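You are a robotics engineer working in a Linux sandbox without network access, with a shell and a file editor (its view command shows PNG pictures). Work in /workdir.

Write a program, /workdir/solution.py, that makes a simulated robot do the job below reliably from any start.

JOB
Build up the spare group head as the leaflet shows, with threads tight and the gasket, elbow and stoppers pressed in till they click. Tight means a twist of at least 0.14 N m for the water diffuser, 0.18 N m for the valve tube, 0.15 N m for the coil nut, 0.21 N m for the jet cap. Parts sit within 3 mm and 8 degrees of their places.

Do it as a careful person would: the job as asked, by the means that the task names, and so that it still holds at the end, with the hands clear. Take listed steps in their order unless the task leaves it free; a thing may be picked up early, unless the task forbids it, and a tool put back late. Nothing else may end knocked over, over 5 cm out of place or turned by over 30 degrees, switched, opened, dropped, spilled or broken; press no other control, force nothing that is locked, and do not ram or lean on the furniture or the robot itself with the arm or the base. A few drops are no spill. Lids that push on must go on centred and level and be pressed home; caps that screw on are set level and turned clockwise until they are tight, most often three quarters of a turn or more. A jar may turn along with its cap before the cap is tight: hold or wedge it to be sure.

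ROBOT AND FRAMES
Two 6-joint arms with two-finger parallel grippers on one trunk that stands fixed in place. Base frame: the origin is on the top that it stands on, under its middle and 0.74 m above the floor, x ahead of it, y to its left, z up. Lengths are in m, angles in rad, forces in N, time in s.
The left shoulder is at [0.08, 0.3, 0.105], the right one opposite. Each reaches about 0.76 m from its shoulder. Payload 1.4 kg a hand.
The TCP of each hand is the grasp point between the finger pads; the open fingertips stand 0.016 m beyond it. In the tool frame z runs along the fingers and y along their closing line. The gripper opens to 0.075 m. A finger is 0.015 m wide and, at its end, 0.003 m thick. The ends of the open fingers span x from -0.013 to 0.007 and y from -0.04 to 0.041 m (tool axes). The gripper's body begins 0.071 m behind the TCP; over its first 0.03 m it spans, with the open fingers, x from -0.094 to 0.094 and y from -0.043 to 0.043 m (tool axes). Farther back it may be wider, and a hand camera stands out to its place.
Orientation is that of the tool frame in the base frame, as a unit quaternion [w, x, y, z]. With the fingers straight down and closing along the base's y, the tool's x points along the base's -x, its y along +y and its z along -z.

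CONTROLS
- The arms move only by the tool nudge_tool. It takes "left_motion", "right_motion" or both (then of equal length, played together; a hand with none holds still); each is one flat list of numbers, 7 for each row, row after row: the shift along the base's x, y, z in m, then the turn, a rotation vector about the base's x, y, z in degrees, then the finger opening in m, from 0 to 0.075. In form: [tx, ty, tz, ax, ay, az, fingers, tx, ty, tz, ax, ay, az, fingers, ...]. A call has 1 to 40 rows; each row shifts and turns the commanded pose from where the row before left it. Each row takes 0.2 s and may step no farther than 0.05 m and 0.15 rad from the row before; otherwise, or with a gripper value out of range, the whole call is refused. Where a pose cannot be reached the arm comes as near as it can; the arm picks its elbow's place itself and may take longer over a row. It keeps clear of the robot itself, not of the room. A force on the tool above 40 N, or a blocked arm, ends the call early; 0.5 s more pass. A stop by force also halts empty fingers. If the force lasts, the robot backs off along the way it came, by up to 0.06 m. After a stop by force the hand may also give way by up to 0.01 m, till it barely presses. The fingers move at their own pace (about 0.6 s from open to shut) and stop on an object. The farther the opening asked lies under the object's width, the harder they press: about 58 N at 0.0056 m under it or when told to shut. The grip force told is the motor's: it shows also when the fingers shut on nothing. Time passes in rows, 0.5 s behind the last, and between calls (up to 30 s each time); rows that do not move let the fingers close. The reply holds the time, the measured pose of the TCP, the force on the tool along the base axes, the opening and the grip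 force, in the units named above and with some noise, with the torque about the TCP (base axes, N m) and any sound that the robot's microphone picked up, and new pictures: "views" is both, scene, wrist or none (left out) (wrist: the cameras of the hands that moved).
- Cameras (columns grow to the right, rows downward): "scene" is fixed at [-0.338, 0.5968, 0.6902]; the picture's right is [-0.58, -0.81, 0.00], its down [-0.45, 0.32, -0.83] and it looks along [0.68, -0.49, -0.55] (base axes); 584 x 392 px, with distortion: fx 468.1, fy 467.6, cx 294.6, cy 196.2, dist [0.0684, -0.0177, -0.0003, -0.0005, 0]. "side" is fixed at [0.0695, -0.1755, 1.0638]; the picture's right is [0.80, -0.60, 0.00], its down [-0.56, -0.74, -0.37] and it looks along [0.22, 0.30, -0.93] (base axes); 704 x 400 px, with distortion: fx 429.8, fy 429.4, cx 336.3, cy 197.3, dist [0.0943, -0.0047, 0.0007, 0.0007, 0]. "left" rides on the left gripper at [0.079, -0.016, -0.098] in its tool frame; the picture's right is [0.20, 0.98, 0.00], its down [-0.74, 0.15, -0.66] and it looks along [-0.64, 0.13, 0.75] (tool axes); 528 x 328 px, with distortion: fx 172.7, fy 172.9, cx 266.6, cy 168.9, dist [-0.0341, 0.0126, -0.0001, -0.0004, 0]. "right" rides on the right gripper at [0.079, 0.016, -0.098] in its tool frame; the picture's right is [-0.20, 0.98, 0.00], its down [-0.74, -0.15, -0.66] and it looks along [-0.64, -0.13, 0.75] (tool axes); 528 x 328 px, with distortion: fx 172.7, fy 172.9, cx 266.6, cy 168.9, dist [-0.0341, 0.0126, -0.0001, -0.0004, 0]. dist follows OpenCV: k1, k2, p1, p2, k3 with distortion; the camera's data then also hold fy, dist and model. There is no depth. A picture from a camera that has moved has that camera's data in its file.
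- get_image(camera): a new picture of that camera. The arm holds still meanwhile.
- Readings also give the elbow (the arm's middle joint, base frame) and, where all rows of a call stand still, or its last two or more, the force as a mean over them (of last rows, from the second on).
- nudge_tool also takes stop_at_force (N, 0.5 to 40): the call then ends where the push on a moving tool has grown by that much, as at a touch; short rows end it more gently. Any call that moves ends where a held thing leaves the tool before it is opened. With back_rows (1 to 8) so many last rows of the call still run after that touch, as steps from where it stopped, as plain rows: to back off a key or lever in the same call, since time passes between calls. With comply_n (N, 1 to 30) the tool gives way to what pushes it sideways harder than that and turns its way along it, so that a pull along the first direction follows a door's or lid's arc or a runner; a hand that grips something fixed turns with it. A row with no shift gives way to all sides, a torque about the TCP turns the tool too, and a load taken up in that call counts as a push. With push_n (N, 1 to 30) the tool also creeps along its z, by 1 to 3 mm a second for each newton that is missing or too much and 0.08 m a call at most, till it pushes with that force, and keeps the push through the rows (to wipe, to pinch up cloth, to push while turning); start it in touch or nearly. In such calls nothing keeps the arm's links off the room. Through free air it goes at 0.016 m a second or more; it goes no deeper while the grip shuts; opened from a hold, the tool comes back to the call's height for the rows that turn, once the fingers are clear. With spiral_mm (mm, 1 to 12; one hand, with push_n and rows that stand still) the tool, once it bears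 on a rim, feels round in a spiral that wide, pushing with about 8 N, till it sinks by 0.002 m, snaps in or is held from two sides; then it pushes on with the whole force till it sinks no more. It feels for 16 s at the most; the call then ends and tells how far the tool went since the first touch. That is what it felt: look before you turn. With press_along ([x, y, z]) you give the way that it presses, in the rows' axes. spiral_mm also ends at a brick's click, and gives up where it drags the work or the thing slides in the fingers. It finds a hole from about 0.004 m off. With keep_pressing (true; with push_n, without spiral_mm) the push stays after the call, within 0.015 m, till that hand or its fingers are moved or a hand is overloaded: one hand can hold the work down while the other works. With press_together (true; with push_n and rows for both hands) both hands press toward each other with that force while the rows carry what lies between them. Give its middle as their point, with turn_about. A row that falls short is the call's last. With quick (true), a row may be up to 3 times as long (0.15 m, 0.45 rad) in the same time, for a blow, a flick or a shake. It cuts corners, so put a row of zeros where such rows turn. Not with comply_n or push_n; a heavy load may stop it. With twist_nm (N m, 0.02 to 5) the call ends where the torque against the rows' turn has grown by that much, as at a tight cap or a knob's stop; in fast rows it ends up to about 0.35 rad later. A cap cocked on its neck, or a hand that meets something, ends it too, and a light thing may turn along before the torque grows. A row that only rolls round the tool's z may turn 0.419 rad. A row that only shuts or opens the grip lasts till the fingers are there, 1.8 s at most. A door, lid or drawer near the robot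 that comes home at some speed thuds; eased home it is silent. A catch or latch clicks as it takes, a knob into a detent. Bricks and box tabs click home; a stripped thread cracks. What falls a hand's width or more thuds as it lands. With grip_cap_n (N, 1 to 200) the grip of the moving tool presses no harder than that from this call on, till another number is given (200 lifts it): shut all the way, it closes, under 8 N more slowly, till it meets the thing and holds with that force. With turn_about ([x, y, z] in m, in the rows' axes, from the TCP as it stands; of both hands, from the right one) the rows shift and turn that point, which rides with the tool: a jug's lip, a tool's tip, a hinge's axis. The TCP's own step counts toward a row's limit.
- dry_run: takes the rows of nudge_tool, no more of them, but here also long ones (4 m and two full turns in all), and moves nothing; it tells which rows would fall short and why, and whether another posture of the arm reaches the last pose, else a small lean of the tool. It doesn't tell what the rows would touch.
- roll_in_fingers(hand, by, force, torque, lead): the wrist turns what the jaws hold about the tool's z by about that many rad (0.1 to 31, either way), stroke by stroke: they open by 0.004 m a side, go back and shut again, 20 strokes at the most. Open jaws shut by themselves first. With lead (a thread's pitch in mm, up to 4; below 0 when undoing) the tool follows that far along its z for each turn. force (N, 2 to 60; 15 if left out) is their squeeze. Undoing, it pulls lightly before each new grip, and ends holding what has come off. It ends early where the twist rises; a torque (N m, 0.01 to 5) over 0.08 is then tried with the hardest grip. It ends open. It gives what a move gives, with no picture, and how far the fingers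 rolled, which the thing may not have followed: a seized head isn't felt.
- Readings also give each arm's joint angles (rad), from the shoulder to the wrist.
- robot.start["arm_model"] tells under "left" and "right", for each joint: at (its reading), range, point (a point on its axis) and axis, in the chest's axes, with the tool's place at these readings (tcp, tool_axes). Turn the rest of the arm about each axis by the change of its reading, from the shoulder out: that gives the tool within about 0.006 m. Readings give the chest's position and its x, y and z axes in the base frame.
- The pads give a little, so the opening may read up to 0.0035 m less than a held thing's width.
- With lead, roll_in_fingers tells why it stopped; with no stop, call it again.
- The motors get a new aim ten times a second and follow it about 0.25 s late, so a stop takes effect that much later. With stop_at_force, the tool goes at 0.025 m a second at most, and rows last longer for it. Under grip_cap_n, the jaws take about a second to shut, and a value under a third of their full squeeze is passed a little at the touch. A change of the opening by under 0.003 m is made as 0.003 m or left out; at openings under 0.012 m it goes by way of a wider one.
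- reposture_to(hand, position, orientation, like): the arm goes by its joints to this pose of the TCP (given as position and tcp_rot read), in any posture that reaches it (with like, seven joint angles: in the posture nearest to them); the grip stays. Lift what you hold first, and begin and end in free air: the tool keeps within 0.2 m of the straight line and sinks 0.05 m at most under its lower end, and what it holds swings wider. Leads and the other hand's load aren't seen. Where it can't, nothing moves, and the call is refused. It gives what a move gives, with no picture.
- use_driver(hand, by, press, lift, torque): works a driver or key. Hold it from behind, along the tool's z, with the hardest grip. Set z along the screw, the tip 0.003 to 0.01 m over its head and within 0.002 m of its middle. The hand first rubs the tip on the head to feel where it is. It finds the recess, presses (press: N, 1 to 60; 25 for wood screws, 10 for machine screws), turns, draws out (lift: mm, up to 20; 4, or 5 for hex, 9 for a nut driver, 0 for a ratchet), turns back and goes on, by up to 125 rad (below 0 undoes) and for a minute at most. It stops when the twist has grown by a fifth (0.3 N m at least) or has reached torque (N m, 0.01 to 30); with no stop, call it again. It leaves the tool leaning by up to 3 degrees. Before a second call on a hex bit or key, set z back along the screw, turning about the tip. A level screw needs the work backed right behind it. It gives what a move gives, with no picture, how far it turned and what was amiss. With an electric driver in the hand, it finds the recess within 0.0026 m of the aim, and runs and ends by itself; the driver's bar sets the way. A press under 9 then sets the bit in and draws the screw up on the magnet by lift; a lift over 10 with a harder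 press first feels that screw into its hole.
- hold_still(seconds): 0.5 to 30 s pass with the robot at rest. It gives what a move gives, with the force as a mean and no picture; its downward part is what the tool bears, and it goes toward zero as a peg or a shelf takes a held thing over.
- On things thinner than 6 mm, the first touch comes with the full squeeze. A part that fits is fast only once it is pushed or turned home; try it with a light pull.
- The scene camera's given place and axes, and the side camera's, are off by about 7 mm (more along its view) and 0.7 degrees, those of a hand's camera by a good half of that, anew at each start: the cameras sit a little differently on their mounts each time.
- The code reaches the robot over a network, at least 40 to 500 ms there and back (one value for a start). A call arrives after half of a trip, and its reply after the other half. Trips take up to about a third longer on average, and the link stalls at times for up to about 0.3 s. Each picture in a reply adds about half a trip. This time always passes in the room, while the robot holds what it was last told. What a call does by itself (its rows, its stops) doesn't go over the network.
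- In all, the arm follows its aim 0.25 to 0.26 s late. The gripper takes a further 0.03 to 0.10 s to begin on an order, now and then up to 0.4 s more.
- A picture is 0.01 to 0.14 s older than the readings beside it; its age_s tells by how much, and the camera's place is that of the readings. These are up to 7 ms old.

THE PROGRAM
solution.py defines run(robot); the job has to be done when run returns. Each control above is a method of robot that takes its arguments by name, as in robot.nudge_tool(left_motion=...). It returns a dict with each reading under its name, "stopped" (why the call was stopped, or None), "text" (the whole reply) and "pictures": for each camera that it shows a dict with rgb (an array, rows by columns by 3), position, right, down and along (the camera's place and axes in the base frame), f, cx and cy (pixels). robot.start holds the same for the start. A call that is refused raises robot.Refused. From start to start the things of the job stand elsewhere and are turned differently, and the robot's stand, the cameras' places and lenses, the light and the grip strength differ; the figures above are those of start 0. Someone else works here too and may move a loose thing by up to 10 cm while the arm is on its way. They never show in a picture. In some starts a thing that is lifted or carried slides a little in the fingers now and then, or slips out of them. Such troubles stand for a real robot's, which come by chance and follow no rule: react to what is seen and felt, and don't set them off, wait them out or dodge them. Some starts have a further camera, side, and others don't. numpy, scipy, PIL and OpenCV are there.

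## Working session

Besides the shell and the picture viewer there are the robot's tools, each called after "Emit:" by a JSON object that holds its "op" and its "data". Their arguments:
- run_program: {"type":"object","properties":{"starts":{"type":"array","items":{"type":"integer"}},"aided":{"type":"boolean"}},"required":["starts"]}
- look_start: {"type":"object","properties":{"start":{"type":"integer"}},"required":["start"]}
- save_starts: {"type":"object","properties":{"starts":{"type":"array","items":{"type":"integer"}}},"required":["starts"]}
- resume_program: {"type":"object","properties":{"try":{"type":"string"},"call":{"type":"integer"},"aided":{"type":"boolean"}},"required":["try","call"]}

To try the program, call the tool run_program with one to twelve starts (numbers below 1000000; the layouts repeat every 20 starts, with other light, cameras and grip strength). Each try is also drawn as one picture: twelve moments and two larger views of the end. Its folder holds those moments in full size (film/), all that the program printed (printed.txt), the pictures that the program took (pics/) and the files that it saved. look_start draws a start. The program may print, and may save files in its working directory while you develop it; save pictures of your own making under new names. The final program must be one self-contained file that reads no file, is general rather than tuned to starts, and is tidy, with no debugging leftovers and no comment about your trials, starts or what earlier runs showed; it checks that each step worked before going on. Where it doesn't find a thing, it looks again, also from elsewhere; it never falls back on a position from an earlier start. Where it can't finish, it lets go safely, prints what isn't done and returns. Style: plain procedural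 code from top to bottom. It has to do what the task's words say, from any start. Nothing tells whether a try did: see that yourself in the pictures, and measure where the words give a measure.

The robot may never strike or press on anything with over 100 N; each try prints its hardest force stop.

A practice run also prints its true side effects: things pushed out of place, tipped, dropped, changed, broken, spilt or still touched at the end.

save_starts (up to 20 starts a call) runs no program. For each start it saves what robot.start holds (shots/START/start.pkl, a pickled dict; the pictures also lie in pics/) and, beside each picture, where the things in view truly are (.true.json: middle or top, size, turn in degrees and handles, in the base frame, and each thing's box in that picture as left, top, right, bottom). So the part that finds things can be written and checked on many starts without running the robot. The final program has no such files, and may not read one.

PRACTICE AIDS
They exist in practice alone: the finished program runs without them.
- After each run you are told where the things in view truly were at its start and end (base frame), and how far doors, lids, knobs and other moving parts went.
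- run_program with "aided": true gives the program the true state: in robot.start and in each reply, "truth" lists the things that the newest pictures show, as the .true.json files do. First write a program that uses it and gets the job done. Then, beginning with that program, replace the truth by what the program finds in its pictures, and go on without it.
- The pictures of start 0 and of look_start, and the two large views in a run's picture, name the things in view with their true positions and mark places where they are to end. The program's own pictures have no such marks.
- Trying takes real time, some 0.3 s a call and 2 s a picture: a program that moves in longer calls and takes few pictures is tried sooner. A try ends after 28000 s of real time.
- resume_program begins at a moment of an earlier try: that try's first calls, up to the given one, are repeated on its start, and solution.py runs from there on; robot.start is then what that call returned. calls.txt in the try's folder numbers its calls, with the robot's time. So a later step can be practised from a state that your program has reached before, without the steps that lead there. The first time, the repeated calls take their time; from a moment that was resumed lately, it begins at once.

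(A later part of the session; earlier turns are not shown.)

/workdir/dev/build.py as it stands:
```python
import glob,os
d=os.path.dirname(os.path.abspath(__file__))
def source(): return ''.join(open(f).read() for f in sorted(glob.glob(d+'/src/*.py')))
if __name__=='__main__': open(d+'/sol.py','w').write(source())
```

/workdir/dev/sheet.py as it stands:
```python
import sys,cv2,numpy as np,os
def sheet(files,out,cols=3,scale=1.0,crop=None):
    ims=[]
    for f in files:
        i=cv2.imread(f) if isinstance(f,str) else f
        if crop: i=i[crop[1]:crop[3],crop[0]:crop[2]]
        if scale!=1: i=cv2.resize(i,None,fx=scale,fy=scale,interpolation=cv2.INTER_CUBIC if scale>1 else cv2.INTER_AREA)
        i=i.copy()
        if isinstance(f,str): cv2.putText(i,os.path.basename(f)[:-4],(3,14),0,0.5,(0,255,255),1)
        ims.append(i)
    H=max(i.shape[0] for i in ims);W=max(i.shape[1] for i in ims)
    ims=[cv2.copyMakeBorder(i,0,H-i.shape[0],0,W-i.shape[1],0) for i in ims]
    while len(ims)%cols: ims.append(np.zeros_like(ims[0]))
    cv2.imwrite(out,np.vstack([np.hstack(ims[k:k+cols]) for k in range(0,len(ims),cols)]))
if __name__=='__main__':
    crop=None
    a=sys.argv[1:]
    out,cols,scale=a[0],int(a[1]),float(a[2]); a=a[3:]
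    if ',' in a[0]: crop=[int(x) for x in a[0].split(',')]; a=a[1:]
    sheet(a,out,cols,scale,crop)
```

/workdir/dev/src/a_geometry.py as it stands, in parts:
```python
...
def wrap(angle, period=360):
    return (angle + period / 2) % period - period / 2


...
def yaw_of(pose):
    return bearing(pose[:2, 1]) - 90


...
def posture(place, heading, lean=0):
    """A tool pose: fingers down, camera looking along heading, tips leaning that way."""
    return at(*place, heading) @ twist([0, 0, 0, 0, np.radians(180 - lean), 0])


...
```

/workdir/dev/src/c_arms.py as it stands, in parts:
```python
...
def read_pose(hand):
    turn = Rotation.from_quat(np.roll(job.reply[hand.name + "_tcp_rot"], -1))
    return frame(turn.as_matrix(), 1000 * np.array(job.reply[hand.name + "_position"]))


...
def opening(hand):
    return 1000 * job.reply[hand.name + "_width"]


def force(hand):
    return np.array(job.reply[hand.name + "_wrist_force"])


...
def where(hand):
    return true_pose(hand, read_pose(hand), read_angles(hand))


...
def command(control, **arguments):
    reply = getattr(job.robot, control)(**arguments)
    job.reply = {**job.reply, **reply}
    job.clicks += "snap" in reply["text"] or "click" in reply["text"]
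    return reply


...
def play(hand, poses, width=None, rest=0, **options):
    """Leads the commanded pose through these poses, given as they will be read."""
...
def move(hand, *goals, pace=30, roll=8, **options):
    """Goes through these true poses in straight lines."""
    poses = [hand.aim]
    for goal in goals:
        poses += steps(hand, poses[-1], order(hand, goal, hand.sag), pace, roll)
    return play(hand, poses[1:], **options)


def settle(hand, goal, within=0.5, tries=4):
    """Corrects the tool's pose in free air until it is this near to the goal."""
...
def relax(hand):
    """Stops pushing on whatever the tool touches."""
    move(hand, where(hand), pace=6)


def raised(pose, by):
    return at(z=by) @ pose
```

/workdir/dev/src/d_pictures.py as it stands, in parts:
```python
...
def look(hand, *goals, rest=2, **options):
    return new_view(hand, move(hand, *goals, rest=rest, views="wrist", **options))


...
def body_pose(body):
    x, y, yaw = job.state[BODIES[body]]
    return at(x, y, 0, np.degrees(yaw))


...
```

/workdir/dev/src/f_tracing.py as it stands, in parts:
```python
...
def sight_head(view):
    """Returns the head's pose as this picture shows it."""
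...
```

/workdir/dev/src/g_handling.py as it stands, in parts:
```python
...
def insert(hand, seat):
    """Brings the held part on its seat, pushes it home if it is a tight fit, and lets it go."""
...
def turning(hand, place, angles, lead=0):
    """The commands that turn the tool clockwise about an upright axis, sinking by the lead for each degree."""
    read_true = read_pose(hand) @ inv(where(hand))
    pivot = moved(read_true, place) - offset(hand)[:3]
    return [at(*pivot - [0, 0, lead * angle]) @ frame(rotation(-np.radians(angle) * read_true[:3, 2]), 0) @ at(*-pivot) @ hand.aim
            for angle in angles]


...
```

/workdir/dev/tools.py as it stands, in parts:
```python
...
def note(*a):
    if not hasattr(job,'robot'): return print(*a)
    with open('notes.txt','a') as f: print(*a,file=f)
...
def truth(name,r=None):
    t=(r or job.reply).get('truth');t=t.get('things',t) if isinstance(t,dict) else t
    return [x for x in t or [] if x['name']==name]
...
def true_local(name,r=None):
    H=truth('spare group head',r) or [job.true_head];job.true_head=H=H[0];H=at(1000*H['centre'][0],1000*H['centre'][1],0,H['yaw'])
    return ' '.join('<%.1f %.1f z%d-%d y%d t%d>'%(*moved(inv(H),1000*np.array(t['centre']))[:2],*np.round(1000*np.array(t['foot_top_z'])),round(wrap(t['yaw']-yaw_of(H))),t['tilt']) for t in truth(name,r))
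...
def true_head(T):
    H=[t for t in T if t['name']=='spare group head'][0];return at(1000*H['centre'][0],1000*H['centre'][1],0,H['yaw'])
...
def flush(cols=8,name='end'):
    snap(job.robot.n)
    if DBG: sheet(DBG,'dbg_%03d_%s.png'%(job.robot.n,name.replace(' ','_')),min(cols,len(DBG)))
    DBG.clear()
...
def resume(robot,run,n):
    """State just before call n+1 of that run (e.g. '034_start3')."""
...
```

```bash
cd /workdir; cat > solution.py <<'E'
import sys; sys.path.insert(0,'/workdir/dev')
import tools
from tools import *
def Y(tag,hand):
    y=lambda x:' '.join('%d'%t['yaw'] for t in truth(x)) or '-'
    note(job.robot.n,job.reply['clock'],tag,'hand %.1f'%yaw_of(read_pose(hand)),'Mz',job.reply[hand.name+'_wrist_torque'][2],'w %.1f'%opening(hand),'tube',y('valve tube'),'coil',y('solenoid coil'),'washer',y('coil washer'),'nut',y('coil nut'))
def mk(name):
    how=[h for h in LEAFLET if h.name==name][0];p=SimpleNamespace(name=name,how=how,pose=None,turned=0,misses=0);job.current=p;return p
def run(robot):
    resume(robot,'038_start0',608)
    try:
        hand=job.hands[0];nut=mk('coil nut');place=(body_pose('head')@nut.how.seat)[:3,3]
        Y('start',hand)
        for rep in range(2):
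            play(hand,[],0,rest=5,grip_cap_n=200);Y('grip',hand)
            for k in range(10):
                play(hand,turning(hand,place,[2]),rest=1);Y('turn',hand)
                if job.reply['left_wrist_torque'][2]>.3: break
            command('hold_still',seconds=8);Y('held',hand)
            relax(hand);Y('relax',hand)
            play(hand,[],36,rest=3);Y('open',hand)
        move(hand,raised(where(hand),30),pace=10)
        coil=mk('solenoid coil');job.added=[s for s in job.added if s.low<60]
        goal=body_pose('head')@coil.how.seat@posture([0,0,29],0,0)@at(z=8-TIP)
        yaw=yaw_of(body_pose('head'))+truth('solenoid coil')[0]['yaw']-job.true_head['yaw']
        goals=[at(*goal[:3,3])@posture([0,0,0],yaw+90*k,0) for k in range(4)]
        goal=min(goals,key=lambda g:abs(wrap(yaw_of(g)-yaw_of(where(hand)))))
        v=look(hand,raised(goal,50),width=50);v.blockers=[];sh=sight_head(v)@inv(body_pose('head'));goal=sh@goal
        move(hand,raised(goal,10),pace=10);settle(hand,goal,.7)
        Y('at coil',hand);play(hand,[],0,rest=6,grip_cap_n=40);Y('grip',hand)
        for k in range(8):
            play(hand,turning(hand,place,[-2]),rest=1);Y('back',hand)
        relax(hand);play(hand,[],50,rest=3);Y('open',hand)
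    except Exception: note('FAILED',traceback.format_exc()[-1200:])
    finally: flush()
E
```

```text
(no output)
```

Emit:
{"op": "resume_program", "data": {"try": "038_start0", "call": 608, "aided": true}}

```text
start 0: the program ran to its end; ended at 1040 s after 31 calls; force stops 0; side effects: none; picture: runs/042_start0/film.png
truly, at the start (base frame, m): spare group head middle [0.276, 0.053, 0.028], turned -164.0 degrees; shower cup middle [0.253, 0.437, 0.016], turned -90.0 degrees; valve seal middle [0.243, 0.36, 0.02], turned -90.0 degrees; valve plunger middle [0.298, 0.504, 0.014], turned 43.0 degrees; solenoid coil middle [0.354, 0.325, 0.024], turned -90.0 degrees; coil washer middle [0.246, -0.117, 0.019], turned -90.0 degrees; flow jet middle [0.286, -0.18, 0.017], turned 25.0 degrees; jet strainer middle [0.315, -0.344, 0.011], turned 28.0 degrees; copper ring middle [0.356, -0.18, 0.019], turned -90.0 degrees; water diffuser middle [0.246, 0.303, 0.012], turned -90.0 degrees; blue gasket middle [0.343, 0.433, 0.01], turned -90.0 degrees; valve tube middle [0.301, 0.3, 0.041], turned -90.0 degrees; coil nut middle [0.301, -0.117, 0.011], turned -90.0 degrees; drain elbow middle [0.358, -0.117, 0.017], turned -90.0 degrees; jet cap middle [0.365, -0.236, 0.019], turned 144.0 degrees; red stopper middle [0.272, -0.241, 0.016], turned -131.0 degrees
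truly, at the end (base frame, m): spare group head middle [0.276, 0.053, 0.028], turned -164.0 degrees; shower cup middle [0.345, 0.073, 0.05], turned -165.0 degrees; valve seal middle [0.268, 0.051, 0.049], turned -165.0 degrees; valve plunger middle [0.268, 0.051, 0.062], turned -41.0 degrees; solenoid coil middle [0.267, 0.055, 0.079], turned -158.0 degrees; coil washer middle [0.269, 0.052, 0.098], turned -32.0 degrees; copper ring middle [0.215, 0.036, 0.049], turned -74.0 degrees; blue gasket middle [0.345, 0.073, 0.046], turned -119.0 degrees; valve tube middle [0.268, 0.051, 0.085], turned -139.0 degrees; coil nut middle [0.268, 0.051, 0.103], turned -87.0 degrees; drain elbow middle [0.358, -0.117, 0.017], turned -90.0 degrees; jet cap middle [0.214, 0.035, 0.063], turned 148.0 degrees; red stopper middle [0.272, -0.241, 0.016], turned -132.0 degrees; red stopper middle [0.25, -0.343, 0.01], turned -20.0 degrees; red napkin middle [0.264, -0.483, 0.018], its own corners [[0.197, -0.4, 0.005], [0.176, -0.56, 0.005], [0.356, -0.544, 0.005], [0.324, -0.399, 0.005]], 33% lying open; linen basket middle [0.266, -0.485, 0.018], turned -90.0 degrees
```

```bash
cd /workdir; cat runs/042_start0/notes.txt | cut -c1-160
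```

```text
608 990.1 start hand -71.0 Mz 0.0 w 36.1 tube -149 coil -169 washer -42 nut -95
609 992.1 grip hand -71.0 Mz 0.07 w 22.1 tube -149 coil -169 washer -42 nut -95
610 993.1 turn hand -71.4 Mz 0.17 w 22.1 tube -149 coil -169 washer -43 nut -95
611 994.1 turn hand -72.1 Mz 0.28 w 22.1 tube -149 coil -170 washer -43 nut -96
612 995.0 turn hand -73.6 Mz 0.35 w 22.1 tube -150 coil -170 washer -44 nut -97
613 1003.6 held hand -75.2 Mz 0.17 w 22.1 tube -151 coil -171 washer -45 nut -99
614 1004.5 relax hand -75.0 Mz 0.0 w 22.1 tube -151 coil -171 washer -45 nut -99
615 1005.8 open hand -75.3 Mz 0.01 w 36.1 tube -151 coil -171 washer -45 nut -99
616 1007.6 grip hand -75.2 Mz 0.07 w 22.1 tube -151 coil -171 washer -45 nut -99
617 1008.6 turn hand -75.5 Mz 0.21 w 22.1 tube -151 coil -171 washer -45 nut -99
618 1009.6 turn hand -76.1 Mz 0.31 w 22.1 tube -151 coil -172 washer -46 nut -99
619 1018.2 held hand -77.4 Mz 0.21 w 22.1 tube -152 coil -173 washer -47 nut -101
620 1019.0 relax hand -77.2 Mz 0.05 w 22.1 tube -152 coil -173 washer -47 nut -101
621 1020.4 open hand -77.2 Mz -0.01 w 36.1 tube -152 coil -173 washer -47 nut -101
   obs head m0.49 n715 [ 0.7  0.3  0.7  0.3  0.1 -0.1] chi 2
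628 1027.7 at coil hand -80.3 Mz -0.01 w 50.2 tube -152 coil -173 washer -47 nut -101
629 1030.1 grip hand -80.3 Mz -0.01 w 33.6 tube -152 coil -173 washer -47 nut -101
630 1031.1 back hand -79.9 Mz -0.13 w 33.6 tube -151 coil -172 washer -46 nut -101
631 1032.2 back hand -78.8 Mz -0.22 w 33.6 tube -151 coil -172 washer -46 nut -100
632 1033.2 back hand -77.7 Mz -0.38 w 33.6 tube -150 coil -170 washer -45 nut -99
633 1034.1 back hand -75.3 Mz -0.3 w 33.6 tube -148 coil -168 washer -42 nut -97
634 1035.1 back hand -72.5 Mz -0.22 w 33.6 tube -146 coil -165 washer -40 nut -94
635 1036.1 back hand -70.3 Mz -0.12 w 33.6 tube -144 coil -163 washer -37 nut -92
636 1037.1 back hand -67.7 Mz -0.12 w 33.6 tube -141 coil -161 washer -35 nut -90
637 1038.1 back hand -65.4 Mz -0.03 w 33.6 tube -139 coil -158 washer -32 nut -87
639 1040.3 open hand -65.2 Mz -0.01 w 49.6 tube -139 coil -158 washer -32 nut -87
```

```bash
cd /workdir; cat > solution.py <<'E'
import sys; sys.path.insert(0,'/workdir/dev')
import tools
from tools import *
def Y(tag,hand):
    y=lambda x:' '.join('%d'%t['yaw'] for t in truth(x)) or '-'
    note(job.robot.n,job.reply['clock'],tag,'hand %.1f'%yaw_of(read_pose(hand)),'Mz',job.reply[hand.name+'_wrist_torque'][2],'F',force(hand),'w %.1f'%opening(hand),'tube',y('valve tube'),'seal',y('valve seal'),true_local('valve seal'))
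def mk(name):
    how=[h for h in LEAFLET if h.name==name][0];p=SimpleNamespace(name=name,how=how,pose=None,turned=0,misses=0);job.current=p;return p
def run(robot):
    resume(robot,'038_start0',453)
    try:
        hand=job.hands[0];nut=mk('valve tube');place=(body_pose('head')@nut.how.seat)[:3,3]
        Y('start',hand)
        def go(d,n,lim):
            play(hand,[],0,rest=5,grip_cap_n=200);Y('grip',hand)
            for k in range(n):
                play(hand,turning(hand,place,[d]),rest=1);Y('turn',hand)
                if job.reply['left_wrist_torque'][2]>lim: break
            relax(hand);Y('relax',hand)
            play(hand,[],37,rest=3);Y('open',hand)
        go(-2,14,9)
        go(2,25,.5)
        go(2,12,.5)
        for k in range(7): command('hold_still',seconds=30)
        go(2,12,.5)
        go(-2,20,9)
    except Exception: note('FAILED',traceback.format_exc()[-1200:])
    finally: flush()
E
```

```text
(no output)
```

Emit:
{"op": "resume_program", "data": {"try": "038_start0", "call": 453, "aided": true}}

```text
start 0: the program ran to its end; ended at 1049 s after 86 calls; force stops 0; side effects: none; picture: runs/043_start0/film.png
truly, at the start (base frame, m): spare group head middle [0.276, 0.053, 0.028], turned -164.0 degrees; shower cup middle [0.253, 0.437, 0.016], turned -90.0 degrees; valve seal middle [0.243, 0.36, 0.02], turned -90.0 degrees; valve plunger middle [0.298, 0.504, 0.014], turned 43.0 degrees; solenoid coil middle [0.354, 0.325, 0.024], turned -90.0 degrees; coil washer middle [0.246, -0.117, 0.019], turned -90.0 degrees; flow jet middle [0.286, -0.18, 0.017], turned 25.0 degrees; jet strainer middle [0.315, -0.344, 0.011], turned 28.0 degrees; copper ring middle [0.356, -0.18, 0.019], turned -90.0 degrees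; water diffuser middle [0.246, 0.303, 0.012], turned -90.0 degrees; blue gasket middle [0.343, 0.433, 0.01], turned -90.0 degrees; valve tube middle [0.301, 0.3, 0.041], turned -90.0 degrees; coil nut middle [0.301, -0.117, 0.011], turned -90.0 degrees; drain elbow middle [0.358, -0.117, 0.017], turned -90.0 degrees; jet cap middle [0.365, -0.236, 0.019], turned 144.0 degrees; red stopper middle [0.272, -0.241, 0.016], turned -131.0 degrees
truly, at the end (base frame, m): spare group head middle [0.276, 0.053, 0.028], turned -164.0 degrees; shower cup middle [0.345, 0.073, 0.05], turned -165.0 degrees; valve seal middle [0.268, 0.051, 0.049], turned -164.0 degrees; valve plunger middle [0.268, 0.051, 0.062], turned -41.0 degrees; solenoid coil middle [0.354, 0.325, 0.024], turned -90.0 degrees; coil washer middle [0.246, -0.117, 0.019], turned -90.0 degrees; copper ring middle [0.215, 0.036, 0.049], turned -74.0 degrees; blue gasket middle [0.345, 0.073, 0.046], turned -119.0 degrees; valve tube middle [0.268, 0.051, 0.086], turned -102.0 degrees; coil nut middle [0.301, -0.117, 0.011], turned -90.0 degrees; drain elbow middle [0.358, -0.117, 0.017], turned -90.0 degrees; jet cap middle [0.215, 0.035, 0.063], turned 148.0 degrees; red stopper middle [0.272, -0.241, 0.016], turned -132.0 degrees; red stopper middle [0.25, -0.343, 0.01], turned -20.0 degrees; red napkin middle [0.264, -0.483, 0.018], its own corners [[0.197, -0.4, 0.005], [0.176, -0.56, 0.005], [0.356, -0.544, 0.005], [0.324, -0.399, 0.005]], 33% lying open; linen basket middle [0.266, -0.485, 0.018], turned -90.0 degrees
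```

```bash
cd /workdir; cat runs/043_start0/notes.txt | sed 's/  */ /g; s/<.*z/z/' | cut -c1-120
```

```text
453 749.9 start hand -127.2 Mz 0.0 F [-1.1 0.6 0.2] w 37.3 tube -141 seal -164 z48-51 y0 t0>
454 751.9 grip hand -127.1 Mz 0.07 F [ 0.7 -0.6 -0.6] w 25.3 tube -141 seal -164 z48-51 y0 t0>
455 752.9 turn hand -126.2 Mz -0.1 F [0.6 0.6 0.7] w 25.3 tube -141 seal -164 z48-51 y0 t0>
456 753.9 turn hand -125.0 Mz -0.17 F [0.1 0.7 0.1] w 25.3 tube -141 seal -164 z48-51 y0 t0>
457 754.9 turn hand -123.5 Mz -0.2 F [2. 1. 1.6] w 25.2 tube -141 seal -164 z48-51 y0 t0>
458 755.9 turn hand -122.2 Mz -0.26 F [2.1 0.6 0.1] w 25.2 tube -141 seal -164 z48-51 y0 t0>
459 756.9 turn hand -120.7 Mz -0.34 F [ 0.6 0.9 -1.3] w 25.3 tube -141 seal -164 z48-51 y0 t0>
460 757.9 turn hand -118.9 Mz -0.36 F [ 1.8 -0.2 0.2] w 25.3 tube -139 seal -164 z48-51 y0 t0>
461 758.8 turn hand -116.4 Mz -0.34 F [ 0.2 -0.3 0.7] w 25.3 tube -137 seal -164 z48-51 y0 t0>
462 759.9 turn hand -113.9 Mz -0.19 F [ 0. -0.6 -0.5] w 25.3 tube -134 seal -163 z48-51 y1 t0>
463 760.8 turn hand -111.1 Mz -0.12 F [-0.2 -1. 0.1] w 25.3 tube -131 seal -163 z48-51 y1 t0>
464 761.9 turn hand -108.6 Mz -0.03 F [-0.7 -0.3 -0.5] w 25.3 tube -129 seal -163 z48-51 y1 t0>
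465 762.8 turn hand -106.0 Mz -0.02 F [ 0.1 -0.1 0.7] w 25.3 tube -126 seal -163 z48-51 y1 t0>
466 763.8 turn hand -104.1 Mz -0.05 F [ 0.7 -0.8 0.4] w 25.3 tube -124 seal -163 z48-51 y1 t0>
467 764.8 turn hand -102.2 Mz -0.01 F [ 1. -0.6 1.2] w 25.3 tube -122 seal -163 z48-51 y1 t0>
468 765.8 turn hand -100.0 Mz -0.05 F [ 0.3 -0.8 0.5] w 25.3 tube -120 seal -163 z48-51 y1 t0>
469 766.6 relax hand -100.1 Mz -0.06 F [ 0.2 0.6 -0.9] w 25.3 tube -120 seal -163 z48-51 y1 t0>
470 768.0 open hand -100.1 Mz 0.0 F [ 0.3 -0.6 0.1] w 37.3 tube -120 seal -163 z48-51 y1 t0>
471 769.8 grip hand -100.1 Mz -0.02 F [ 0.1 0.2 -0.9] w 25.3 tube -120 seal -163 z48-51 y1 t0>
472 770.8 turn hand -101.6 Mz 0.03 F [ 0.9 -0.8 0.5] w 25.3 tube -121 seal -163 z48-51 y1 t0>
473 771.8 turn hand -103.5 Mz 0.05 F [-0.5 0.4 -0.4] w 25.3 tube -123 seal -163 z48-51 y1 t0>
474 772.8 turn hand -105.4 Mz 0.04 F [ 0.6 -1.4 0.5] w 25.3 tube -125 seal -163 z48-51 y1 t0>
475 773.8 turn hand -107.4 Mz 0.03 F [-1.5 1.4 -0.7] w 25.3 tube -126 seal -163 z48-51 y1 t0>
476 774.8 turn hand -109.4 Mz 0.02 F [ 0.4 2. -0.6] w 25.3 tube -128 seal -163 z48-51 y1 t0>
477 775.8 turn hand -110.9 Mz 0.07 F [-0.4 1.3 0.7] w 25.3 tube -130 seal -163 z48-51 y1 t0>
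478 776.8 turn hand -112.7 Mz 0.11 F [ 1.6 -2.4 1.1] w 25.3 tube -131 seal -163 z48-51 y1 t0>
479 777.8 turn hand -114.5 Mz 0.17 F [-1.1 0.4 -1. ] w 25.2 tube -133 seal -163 z48-51 y1 t0>
480 778.8 turn hand -115.9 Mz 0.23 F [-0.5 -1.2 -1.1] w 25.2 tube -134 seal -164 z48-51 y0 t0>
481 779.8 turn hand -117.6 Mz 0.28 F [ 0.7 -0.2 -0.6] w 25.2 tube -135 seal -164 z48-51 y0 t0>
482 780.8 turn hand -119.5 Mz 0.33 F [-0.1 0. -1. ] w 25.2 tube -136 seal -164 z48-51 y0 t0>
483 781.8 turn hand -120.9 Mz 0.35 F [0.2 0.3 0.4] w 25.2 tube -137 seal -164 z48-51 y0 t0>
484 782.8 turn hand -122.5 Mz 0.32 F [-0.6 -0.8 0.6] w 25.3 tube -138 seal -164 z48-51 y0 t0>
485 783.8 turn hand -124.3 Mz 0.61 F [ 1.4 -2.9 -0.2] w 25.3 tube -139 seal -164 z48-51 y0 t0>
486 784.8 relax hand -124.3 Mz 0.1 F [1.8 0. 0.9] w 25.3 tube -139 seal -164 z48-51 y0 t0>
487 786.2 open hand -124.2 Mz -0.02 F [-0.6 -0.5 -0.1] w 37.3 tube -139 seal -164 z48-51 y0 t0>
488 788.0 grip hand -124.3 Mz 0.05 F [0.4 0.5 0.2] w 25.3 tube -139 seal -164 z48-51 y0 t0>
489 789.0 turn hand -124.5 Mz 0.22 F [ 1.1 -0.5 0.8] w 25.3 tube -139 seal -164 z48-51 y0 t0>
490 790.0 turn hand -125.1 Mz 0.34 F [ 0.5 -0.1 1.3] w 25.3 tube -139 seal -164 z48-51 y0 t0>
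491 790.9 turn hand -126.6 Mz 0.5 F [ 0.2 -2. 1.1] w 25.3 tube -140 seal -164 z48-51 y0 t0>
492 792.0 turn hand -128.2 Mz 0.53 F [-0.9 1. -0.3] w 25.4 tube -141 seal -164 z48-51 y0 t0>
493 793.0 relax hand -127.9 Mz 0.1 F [ 2.4 -0.8 0.1] w 25.4 tube -141 seal -164 z48-51 y0 t0>
494 794.4 open hand -127.9 Mz 0.03 F [ 0.6 -0.1 -0.1] w 37.4 tube -141 seal -164 z48-51 y0 t0>
502 1010.6 grip hand -128.3 Mz 0.08 F [ 0.3 -0.5 0.7] w 25.4 tube -141 seal -164 z48-51 y0 t0>
503 1011.6 turn hand -128.6 Mz 0.17 F [-1. 0.3 -0.2] w 25.4 tube -141 seal -164 z48-51 y0 t0>
504 1012.6 turn hand -128.8 Mz 0.4 F [-0.2 0.1 -0.2] w 25.4 tube -141 seal -165 z48-51 y-1 t0>
505 1013.6 turn hand -130.7 Mz 0.48 F [ 1.1 -1.5 1.6] w 25.6 tube -141 seal -165 z48-51 y-1 t0>
506 1014.6 turn hand -132.8 Mz 0.44 F [-0.2 -0.5 0.5] w 25.7 tube -141 seal -165 z48-51 y-1 t0>
507 1015.6 turn hand -135.0 Mz 0.4 F [0.1 0.3 1.2] w 25.8 tube -142 seal -165 z48-51 y-1 t0>
508 1016.6 turn hand -137.2 Mz 0.33 F [0.3 1.4 0.5] w 25.8 tube -142 seal -165 z48-51 y-1 t0>
509 1017.6 turn hand -139.6 Mz 0.28 F [-0.3 -1. 0.6] w 25.9 tube -142 seal -165 z48-51 y-1 t0>
510 1018.6 turn hand -142.1 Mz 0.28 F [ 1.5 -0.5 1.2] w 25.8 tube -142 seal -165 z48-51 y-1 t0>
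511 1019.6 turn hand -144.3 Mz 0.19 F [0.7 0.5 0. ] w 25.8 tube -142 seal -165 z48-51 y-1 t0>
512 1020.6 turn hand -146.8 Mz 0.12 F [ 1.6 -0.8 0.1] w 25.6 tube -142 seal -165 z48-51 y-1 t0>
513 1021.6 turn hand -149.0 Mz 0.11 F [ 0.8 -0.4 -0.8] w 25.4 tube -142 seal -165 z48-51 y-1 t0>
514 1022.6 turn hand -151.3 Mz 0.03 F [ 0.2 0.6 -1.2] w 25.3 tube -142 seal -165 z48-51 y-1 t0>
515 1023.4 relax hand -151.2 Mz 0.01 F [-0.9 1. -0.2] w 25.3 tube -142 seal -165 z48-51 y-1 t0>
516 1024.6 open hand -151.2 Mz -0.02 F [-0.7 0.4 0.1] w 37.3 tube -142 seal -165 z48-51 y-1 t0>
517 1026.5 grip hand -151.2 Mz -0.08 F [-0.1 0.3 -0.4] w 25.3 tube -142 seal -165 z48-51 y-1 t0>
518 1027.5 turn hand -151.0 Mz -0.17 F [ 1.5 -0.3 0.2] w 25.3 tube -142 seal -165 z48-51 y-1 t0>
519 1028.5 turn hand -150.5 Mz -0.37 F [1.4 0.8 0. ] w 25.3 tube -142 seal -165 z48-51 y-1 t0>
520 1029.5 turn hand -148.7 Mz -0.4 F [1.2 0. 0.7] w 25.3 tube -140 seal -165 z48-51 y-1 t0>
521 1030.5 turn hand -146.4 Mz -0.36 F [1.2 0.2 0.1] w 25.4 tube -138 seal -165 z48-51 y-1 t0>
522 1031.5 turn hand -144.5 Mz -0.33 F [ 0.8 -0.4 0.6] w 25.4 tube -136 seal -165 z48-51 y-1 t0>
523 1032.5 turn hand -141.6 Mz -0.26 F [-1.3 2.5 0.1] w 25.4 tube -133 seal -164 z48-51 y0 t0>
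524 1033.5 turn hand -138.4 Mz -0.05 F [ 0.1 1.2 -0.1] w 25.4 tube -130 seal -164 z48-51 y0 t0>
525 1034.5 turn hand -136.7 Mz -0.05 F [0.8 0.5 0. ] w 25.4 tube -128 seal -164 z48-51 y0 t0>
526 1035.5 turn hand -134.1 Mz -0.05 F [ 1.2 -1.2 0.8] w 25.3 tube -125 seal -164 z48-51 y0 t0>
527 1036.5 turn hand -132.2 Mz -0.05 F [ 1.2 0.2 -0.9] w 25.3 tube -123 seal -164 z48-51 y0 t0>
528 1037.5 turn hand -129.9 Mz -0.06 F [0.1 0.9 1.1] w 25.3 tube -121 seal -164 z48-51 y0 t0>
529 1038.5 turn hand -128.2 Mz -0.04 F [ 1.2 -0.2 0.3] w 25.3 tube -119 seal -164 z48-51 y0 t0>
530 1039.5 turn hand -126.4 Mz -0.04 F [ 0.3 -0.6 -1.4] w 25.3 tube -117 seal -164 z48-51 y0 t0>
531 1040.5 turn hand -124.1 Mz 0.0 F [ 0.7 -0.1 -0.7] w 25.3 tube -115 seal -164 z48-51 y0 t0>
532 1041.4 turn hand -122.2 Mz -0.05 F [1.4 0.4 0.6] w 25.3 tube -113 seal -164 z48-51 y0 t0>
533 1042.4 turn hand -120.3 Mz -0.06 F [ 0.5 0.8 -0.1] w 25.3 tube -111 seal -164 z48-51 y0 t0>
534 1043.4 turn hand -118.4 Mz -0.06 F [ 0.4 -0.1 0.9] w 25.3 tube -108 seal -164 z48-51 y0 t0>
535 1044.4 turn hand -115.8 Mz -0.01 F [-0.3 1.2 -0.7] w 25.3 tube -106 seal -164 z48-51 y0 t0>
536 1045.4 turn hand -114.2 Mz -0.04 F [ 0.2 -0.2 -0.7] w 25.3 tube -104 seal -164 z48-51 y0 t0>
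537 1046.4 turn hand -112.3 Mz -0.04 F [-0.5 0.8 0. ] w 25.3 tube -102 seal -164 z48-51 y0 t0>
538 1047.2 relax hand -112.4 Mz -0.01 F [ 0.4 -0.1 -0.3] w 25.3 tube -102 seal -164 z48-51 y0 t0>
539 1048.6 open hand -112.4 Mz -0.01 F [ 0.2 0.1 -0.6] w 37.3 tube -102 seal -164 z48-51 y0 t0>
```

Emit:
{"op": "resume_program", "data": {"try": "041_start0", "call": 745, "aided": true}}

```text
start 0: the program ran to its end; ended at 1180 s after 2 calls; force stops 0; side effects: none; picture: runs/044_start0/film.png
truly, at the start (base frame, m): spare group head middle [0.276, 0.053, 0.028], turned -164.0 degrees; shower cup middle [0.253, 0.437, 0.016], turned -90.0 degrees; valve seal middle [0.243, 0.36, 0.02], turned -90.0 degrees; valve plunger middle [0.298, 0.504, 0.014], turned 43.0 degrees; solenoid coil middle [0.354, 0.325, 0.024], turned -90.0 degrees; coil washer middle [0.246, -0.117, 0.019], turned -90.0 degrees; flow jet middle [0.286, -0.18, 0.017], turned 25.0 degrees; jet strainer middle [0.315, -0.344, 0.011], turned 28.0 degrees; copper ring middle [0.356, -0.18, 0.019], turned -90.0 degrees; water diffuser middle [0.246, 0.303, 0.012], turned -90.0 degrees; blue gasket middle [0.343, 0.433, 0.01], turned -90.0 degrees; valve tube middle [0.301, 0.3, 0.041], turned -90.0 degrees; coil nut middle [0.301, -0.117, 0.011], turned -90.0 degrees; drain elbow middle [0.358, -0.117, 0.017], turned -90.0 degrees; jet cap middle [0.365, -0.236, 0.019], turned 144.0 degrees; red stopper middle [0.272, -0.241, 0.016], turned -131.0 degrees
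truly, at the end (base frame, m): spare group head middle [0.276, 0.053, 0.028], turned -164.0 degrees; shower cup middle [0.345, 0.073, 0.05], turned -165.0 degrees; valve seal middle [0.243, 0.36, 0.02], turned -90.0 degrees; valve plunger middle [0.298, 0.504, 0.014], turned 43.0 degrees; solenoid coil middle [0.354, 0.325, 0.024], turned -90.0 degrees; coil washer middle [0.246, -0.117, 0.019], turned -90.0 degrees; copper ring middle [0.221, 0.074, 0.011], turned -6.0 degrees; blue gasket middle [0.345, 0.073, 0.046], turned -119.0 degrees; valve tube middle [0.301, 0.3, 0.041], turned -90.0 degrees; coil nut middle [0.301, -0.117, 0.011], turned -90.0 degrees; drain elbow middle [0.358, -0.117, 0.017], turned -90.0 degrees; jet cap middle [0.212, 0.039, 0.065], turned -151.0 degrees; red stopper middle [0.272, -0.241, 0.016], turned -131.0 degrees; red stopper middle [0.25, -0.343, 0.01], turned -20.0 degrees; red napkin middle [0.264, -0.483, 0.018], its own corners [[0.197, -0.4, 0.005], [0.176, -0.56, 0.005], [0.356, -0.544, 0.005], [0.324, -0.399, 0.005]], 33% lying open; linen basket middle [0.266, -0.485, 0.018], turned -90.0 degrees
```

```bash
cd /workdir; cat runs/044_start0/notes.txt | sed 's/  */ /g' | cut -c1-160
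```

```text
STEP valve seal 745 clock 1176.7 16:43:39
 #747 nudge_tool: left hand out of reach, approached as far as the arm can: row 5 (row 5: joint 6 at its end (1 is at the shoulder); short by 0.002 m and 0.122 
FAILED Traceback (most recent call last):
 File "solution.py", line 8, in run
 hand=press(p);inspect(p,[look(hand,raised(where(hand),30),pace=10)]);DONE(p)
 File "/workdir/dev/src/g_handling.py", line 517, in press
 view = new_view(hand, travel(hand, raised(body_pose("head") @ pose, 30), max(how.press, 40), rest=2, views="wrist"))
 ~~~~~~^^^^^^^^^^^^^^^^^^^^^^^^^^^^^^^^^^^^^^^^^^^^^^^^^^^^^^^^^^^^^^^^^^^^^^^^^^^^^^^^^^^^^^^
 File "/workdir/dev/src/e_room.py", line 138, in travel
 return move(hand, *[stop for stop in stops[:-1] for _ in range(2)], goal, width=width, **options)
 File "/workdir/dev/src/c_arms.py", line 192, in move
 return play(hand, poses[1:], **options)
 File "/workdir/dev/src/c_arms.py", line 160, in play
 raise Trouble(reply["stopped"] or "the %s arm fell short" % hand.name)
tools.Trouble: the left arm fell short
```

```bash
cd /workdir; cp dev/sol_dev.py solution.py; cat solution.py; cp -r dev/src dev/src_old5
```

```text
import sys; sys.path.insert(0,'/workdir/dev')
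import tools
def run(robot): tools.dev_run(robot)
```

Emit:
{"op": "run_program", "data": {"starts": [6,10,11,12,13,14], "aided": true}}

```text
start 6: the program ran to its end; ended at 2146 s after 1037 calls; force stops 0; side effects: none; picture: runs/045_start6/film.png
truly, at the start (base frame, m): spare group head middle [0.239, 0.019, 0.028], turned 15.0 degrees; shower cup middle [0.203, 0.337, 0.016], turned -90.0 degrees; valve seal middle [0.193, 0.26, 0.02], turned -90.0 degrees; valve plunger middle [0.262, 0.268, 0.02], turned 73.0 degrees; solenoid coil middle [0.304, 0.225, 0.024], turned -90.0 degrees; coil washer middle [0.196, -0.217, 0.019], turned -90.0 degrees; flow jet middle [0.196, -0.417, 0.011], turned -91.0 degrees; jet strainer middle [0.23, -0.446, 0.011], turned 66.0 degrees; copper ring middle [0.306, -0.28, 0.019], turned -90.0 degrees; water diffuser middle [0.196, 0.203, 0.012], turned -90.0 degrees; blue gasket middle [0.293, 0.333, 0.01], turned -90.0 degrees; valve tube middle [0.251, 0.2, 0.041], turned -90.0 degrees; coil nut middle [0.251, -0.217, 0.011], turned -90.0 degrees; drain elbow middle [0.308, -0.217, 0.017], turned -90.0 degrees; jet cap middle [0.258, -0.296, 0.019], turned -101.0 degrees; red stopper middle [0.308, -0.436, 0.01], turned -28.0 degrees
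truly, at the end (base frame, m): spare group head middle [0.239, 0.019, 0.028], turned 15.0 degrees; shower cup middle [0.169, 0.0, 0.05], turned 146.0 degrees; valve seal middle [0.246, 0.021, 0.049], turned -166.0 degrees; solenoid coil middle [0.247, 0.015, 0.079], turned 8.0 degrees; coil washer middle [0.247, 0.02, 0.098], turned -39.0 degrees; jet strainer middle [0.301, 0.036, 0.059], turned 133.0 degrees; copper ring middle [0.301, 0.035, 0.049], turned -86.0 degrees; water diffuser middle [0.169, 0.0, 0.05], turned -153.0 degrees; blue gasket middle [0.169, 0.0, 0.046], turned 147.0 degrees; valve tube middle [0.247, 0.021, 0.085], turned -97.0 degrees; coil nut middle [0.247, 0.021, 0.103], turned -70.0 degrees; drain elbow middle [0.245, 0.027, 0.121], turned 15.0 degrees; jet cap middle [0.301, 0.036, 0.063], turned -63.0 degrees; red stopper middle [0.336, 0.078, 0.047], turned 73.0 degrees; red stopper middle [0.352, 0.017, 0.047], turned -156.0 degrees; orange t-shirt middle [0.263, 0.554, 0.036], its own corners (two of the hem, then the upper outer ends) [[0.208, 0.472, 0.006], [0.2, 0.638, 0.013], [0.236, 0.605, 0.015], [0.259, 0.523, 0.005]], the middle of its top edge [0.272, 0.614, 0.009], 19% lying open
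The group head is built up.

start 10: the program ran to its end; ended at 1340 s after 753 calls; force stops 0; side effects: none; picture: runs/045_start10/film.png
truly, at the start (base frame, m): spare group head middle [0.257, 0.02, 0.028], turned 40.0 degrees; shower cup middle [0.249, 0.383, 0.016], turned -88.0 degrees; valve seal middle [0.243, 0.306, 0.02], turned -88.0 degrees; valve plunger middle [0.284, 0.33, 0.02], turned -31.0 degrees; solenoid coil middle [0.355, 0.276, 0.024], turned -88.0 degrees; coil washer middle [0.246, -0.167, 0.019], turned -90.0 degrees; flow jet middle [0.323, -0.382, 0.011], turned 119.0 degrees; jet strainer middle [0.294, -0.304, 0.017], turned 118.0 degrees; copper ring middle [0.356, -0.23, 0.019], turned -90.0 degrees; water diffuser middle [0.248, 0.249, 0.012], turned -88.0 degrees; blue gasket middle [0.339, 0.383, 0.01], turned -88.0 degrees; valve tube middle [0.303, 0.249, 0.041], turned -88.0 degrees; coil nut middle [0.301, -0.167, 0.011], turned -90.0 degrees; drain elbow middle [0.358, -0.167, 0.017], turned -90.0 degrees; jet cap middle [0.234, -0.321, 0.019], turned -84.0 degrees; red stopper middle [0.285, -0.398, 0.01], turned 42.0 degrees
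truly, at the end (base frame, m): spare group head middle [0.257, 0.02, 0.028], turned 40.0 degrees; shower cup middle [0.201, -0.025, 0.05], turned 173.0 degrees; valve seal middle [0.263, 0.025, 0.049], turned -149.0 degrees; valve plunger middle [0.263, 0.025, 0.062], turned -91.0 degrees; solenoid coil middle [0.265, 0.021, 0.079], turned 35.0 degrees; coil washer middle [0.262, 0.026, 0.098], turned -81.0 degrees; flow jet middle [0.305, 0.062, 0.051], turned -145.0 degrees; jet strainer middle [0.306, 0.062, 0.059], turned 165.0 degrees; copper ring middle [0.306, 0.061, 0.049], turned 100.0 degrees; water diffuser middle [0.202, -0.026, 0.05], turned -156.0 degrees; blue gasket middle [0.202, -0.026, 0.046], turned 155.0 degrees; valve tube middle [0.263, 0.026, 0.085], turned -92.0 degrees; coil nut middle [0.263, 0.026, 0.103], turned -74.0 degrees; drain elbow middle [0.259, 0.031, 0.121], turned 39.0 degrees; jet cap middle [0.306, 0.062, 0.063], turned -153.0 degrees; red stopper middle [0.361, 0.066, 0.047], turned 113.0 degrees
The group head is built up.

start 11: the program ran to its end; ended at 1513 s after 728 calls; force stops 0; side effects: none; picture: runs/045_start11/film.png
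truly, at the start (base frame, m): spare group head middle [0.218, 0.142, 0.028], turned -6.0 degrees; shower cup middle [0.253, 0.437, 0.016], turned -90.0 degrees; valve seal middle [0.243, 0.36, 0.02], turned -90.0 degrees; valve plunger middle [0.357, 0.369, 0.02], turned -44.0 degrees; solenoid coil middle [0.354, 0.325, 0.024], turned -90.0 degrees; coil washer middle [0.246, -0.117, 0.019], turned -90.0 degrees; flow jet middle [0.285, -0.232, 0.017], turned 178.0 degrees; jet strainer middle [0.237, -0.343, 0.011], turned -141.0 degrees; copper ring middle [0.356, -0.18, 0.019], turned -90.0 degrees; water diffuser middle [0.246, 0.303, 0.012], turned -90.0 degrees; blue gasket middle [0.343, 0.433, 0.01], turned -90.0 degrees; valve tube middle [0.301, 0.3, 0.041], turned -90.0 degrees; coil nut middle [0.301, -0.117, 0.011], turned -90.0 degrees; drain elbow middle [0.358, -0.117, 0.017], turned -90.0 degrees; jet cap middle [0.318, -0.341, 0.013], turned 78.0 degrees; red stopper middle [0.266, -0.179, 0.016], turned 26.0 degrees
truly, at the end (base frame, m): spare group head middle [0.218, 0.142, 0.028], turned -6.0 degrees; shower cup middle [0.147, 0.149, 0.05], turned 176.0 degrees; valve seal middle [0.226, 0.141, 0.049], turned -155.0 degrees; valve plunger middle [0.225, 0.141, 0.062], turned 160.0 degrees; solenoid coil middle [0.225, 0.137, 0.079], turned -11.0 degrees; coil washer middle [0.226, 0.141, 0.098], turned -81.0 degrees; flow jet middle [0.282, 0.136, 0.051], turned -148.0 degrees; jet strainer middle [0.281, 0.135, 0.059], turned -41.0 degrees; copper ring middle [0.282, 0.136, 0.049], turned -38.0 degrees; water diffuser middle [0.146, 0.149, 0.05], turned -146.0 degrees; blue gasket middle [0.146, 0.149, 0.046], turned 175.0 degrees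; valve tube middle [0.226, 0.141, 0.085], turned 151.0 degrees; coil nut middle [0.226, 0.141, 0.103], turned -88.0 degrees; drain elbow middle [0.227, 0.148, 0.121], turned -8.0 degrees; jet cap middle [0.282, 0.136, 0.063], turned 150.0 degrees; red stopper middle [0.323, 0.099, 0.047], turned 49.0 degrees
The group head is built up.

start 12: the program ran to its end; ended at 1539 s after 795 calls; force stops 0; side effects: none; picture: runs/045_start12/film.png
truly, at the start (base frame, m): spare group head middle [0.282, 0.146, 0.028], turned -51.0 degrees; shower cup middle [0.241, 0.482, 0.016], turned -177.0 degrees; valve seal middle [0.243, 0.403, 0.02], turned -91.0 degrees; valve plunger middle [0.301, 0.399, 0.02], turned -91.0 degrees; solenoid coil middle [0.354, 0.367, 0.024], turned -91.0 degrees; coil washer middle [0.246, -0.067, 0.019], turned -90.0 degrees; flow jet middle [0.294, -0.285, 0.011], turned 32.0 degrees; jet strainer middle [0.244, -0.151, 0.017], turned -82.0 degrees; copper ring middle [0.356, -0.13, 0.019], turned -90.0 degrees; water diffuser middle [0.245, 0.346, 0.012], turned -91.0 degrees; blue gasket middle [0.344, 0.475, 0.01], turned -91.0 degrees; valve tube middle [0.3, 0.342, 0.041], turned -91.0 degrees; coil nut middle [0.301, -0.067, 0.011], turned -90.0 degrees; drain elbow middle [0.358, -0.067, 0.017], turned -90.0 degrees; jet cap middle [0.365, -0.206, 0.019], turned -123.0 degrees; red stopper middle [0.353, -0.296, 0.01], turned -168.0 degrees
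truly, at the end (base frame, m): spare group head middle [0.282, 0.146, 0.028], turned -51.0 degrees; shower cup middle [0.236, 0.202, 0.05], turned 120.0 degrees; valve seal middle [0.287, 0.14, 0.049], turned -165.0 degrees; valve plunger middle [0.288, 0.14, 0.062], turned -172.0 degrees; solenoid coil middle [0.282, 0.137, 0.079], turned -55.0 degrees; coil washer middle [0.287, 0.141, 0.098], turned -76.0 degrees; jet strainer middle [0.323, 0.098, 0.059], turned -96.0 degrees; copper ring middle [0.322, 0.097, 0.049], turned -16.0 degrees; water diffuser middle [0.236, 0.202, 0.05], turned -122.0 degrees; blue gasket middle [0.236, 0.202, 0.046], turned -171.0 degrees; valve tube middle [0.287, 0.14, 0.085], turned -141.0 degrees; coil nut middle [0.287, 0.14, 0.103], turned -85.0 degrees; drain elbow middle [0.293, 0.144, 0.121], turned -52.0 degrees; jet cap middle [0.323, 0.097, 0.063], turned -97.0 degrees; red stopper middle [0.327, 0.042, 0.047], turned -137.0 degrees; red stopper middle [0.376, 0.082, 0.047], turned 18.0 degrees
The group head is built up.

start 13: the program ran to its end; ended at 1207 s after 713 calls; force stops 0; side effects: none; picture: runs/045_start13/film.png
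truly, at the start (base frame, m): spare group head middle [0.237, 0.014, 0.028], turned -174.0 degrees; shower cup middle [0.242, 0.378, 0.016], turned -86.0 degrees; valve seal middle [0.238, 0.301, 0.02], turned -86.0 degrees; valve plunger middle [0.276, 0.332, 0.02], turned 5.0 degrees; solenoid coil middle [0.351, 0.274, 0.024], turned -86.0 degrees; coil washer middle [0.246, -0.167, 0.019], turned -90.0 degrees; flow jet middle [0.242, -0.322, 0.017], turned -3.0 degrees; jet strainer middle [0.358, -0.305, 0.017], turned 80.0 degrees; copper ring middle [0.356, -0.23, 0.019], turned -90.0 degrees; water diffuser middle [0.245, 0.244, 0.012], turned -86.0 degrees; blue gasket middle [0.344, 0.394, 0.01], turned -69.0 degrees; valve tube middle [0.301, 0.245, 0.041], turned -86.0 degrees; coil nut middle [0.301, -0.167, 0.011], turned -90.0 degrees; drain elbow middle [0.358, -0.167, 0.017], turned -90.0 degrees; jet cap middle [0.366, -0.396, 0.013], turned 94.0 degrees; red stopper middle [0.287, -0.345, 0.016], turned 114.0 degrees
truly, at the end (base frame, m): spare group head middle [0.237, 0.014, 0.028], turned -174.0 degrees; shower cup middle [0.308, 0.021, 0.05], turned -149.0 degrees; valve seal middle [0.229, 0.013, 0.049], turned -151.0 degrees; valve plunger middle [0.229, 0.013, 0.062], turned -77.0 degrees; solenoid coil middle [0.229, 0.018, 0.079], turned -177.0 degrees; coil washer middle [0.229, 0.013, 0.098], turned -67.0 degrees; copper ring middle [0.173, 0.008, 0.049], turned -147.0 degrees; water diffuser middle [0.308, 0.021, 0.05], turned -129.0 degrees; blue gasket middle [0.308, 0.021, 0.046], turned 148.0 degrees; valve tube middle [0.229, 0.013, 0.085], turned -88.0 degrees; coil nut middle [0.229, 0.013, 0.103], turned -74.0 degrees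; drain elbow middle [0.23, 0.006, 0.121], turned -173.0 degrees; jet cap middle [0.173, 0.008, 0.063], turned -92.0 degrees; red stopper middle [0.125, 0.035, 0.047], turned -158.0 degrees; red stopper middle [0.131, -0.028, 0.047], turned -152.0 degrees; red napkin middle [0.264, -0.533, 0.018], its own corners [[0.197, -0.45, 0.005], [0.176, -0.61, 0.005], [0.356, -0.594, 0.005], [0.324, -0.449, 0.005]], 33% lying open
The group head is built up.

start 14: the program ran to its end; ended at 1371 s after 708 calls; force stops 0; side effects: none; picture: runs/045_start14/film.png
truly, at the start (base frame, m): spare group head middle [0.247, 0.061, 0.028], turned -173.0 degrees; shower cup middle [0.253, 0.387, 0.016], turned -90.0 degrees; valve seal middle [0.243, 0.31, 0.02], turned -90.0 degrees; valve plunger middle [0.282, 0.325, 0.02], turned 87.0 degrees; solenoid coil middle [0.354, 0.275, 0.024], turned -90.0 degrees; coil washer middle [0.246, -0.167, 0.019], turned -90.0 degrees; flow jet middle [0.299, -0.278, 0.017], turned -10.0 degrees; jet strainer middle [0.353, -0.273, 0.017], turned -58.0 degrees; copper ring middle [0.356, -0.23, 0.019], turned -90.0 degrees; water diffuser middle [0.246, 0.253, 0.012], turned -90.0 degrees; blue gasket middle [0.343, 0.383, 0.01], turned -90.0 degrees; valve tube middle [0.301, 0.25, 0.041], turned -90.0 degrees; coil nut middle [0.301, -0.167, 0.011], turned -90.0 degrees; drain elbow middle [0.358, -0.167, 0.017], turned -90.0 degrees; jet cap middle [0.299, -0.391, 0.013], turned -70.0 degrees; red stopper middle [0.368, -0.347, 0.016], turned 97.0 degrees
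truly, at the end (base frame, m): spare group head middle [0.247, 0.061, 0.028], turned -173.0 degrees; shower cup middle [0.319, 0.069, 0.05], turned -173.0 degrees; valve seal middle [0.239, 0.06, 0.049], turned -156.0 degrees; valve plunger middle [0.239, 0.059, 0.062], turned 23.0 degrees; solenoid coil middle [0.239, 0.064, 0.079], turned -180.0 degrees; coil washer middle [0.239, 0.061, 0.098], turned -91.0 degrees; flow jet middle [0.183, 0.053, 0.051], turned 65.0 degrees; jet strainer middle [0.184, 0.054, 0.059], turned -63.0 degrees; copper ring middle [0.183, 0.053, 0.049], turned -115.0 degrees; water diffuser middle [0.318, 0.069, 0.05], turned -132.0 degrees; blue gasket middle [0.318, 0.069, 0.046], turned 114.0 degrees; valve tube middle [0.239, 0.06, 0.085], turned -113.0 degrees; coil nut middle [0.239, 0.06, 0.103], turned -70.0 degrees; drain elbow middle [0.24, 0.053, 0.121], turned -172.0 degrees; jet cap middle [0.183, 0.053, 0.063], turned -19.0 degrees; red stopper middle [0.135, 0.08, 0.047], turned -86.0 degrees
The group head is built up.
```

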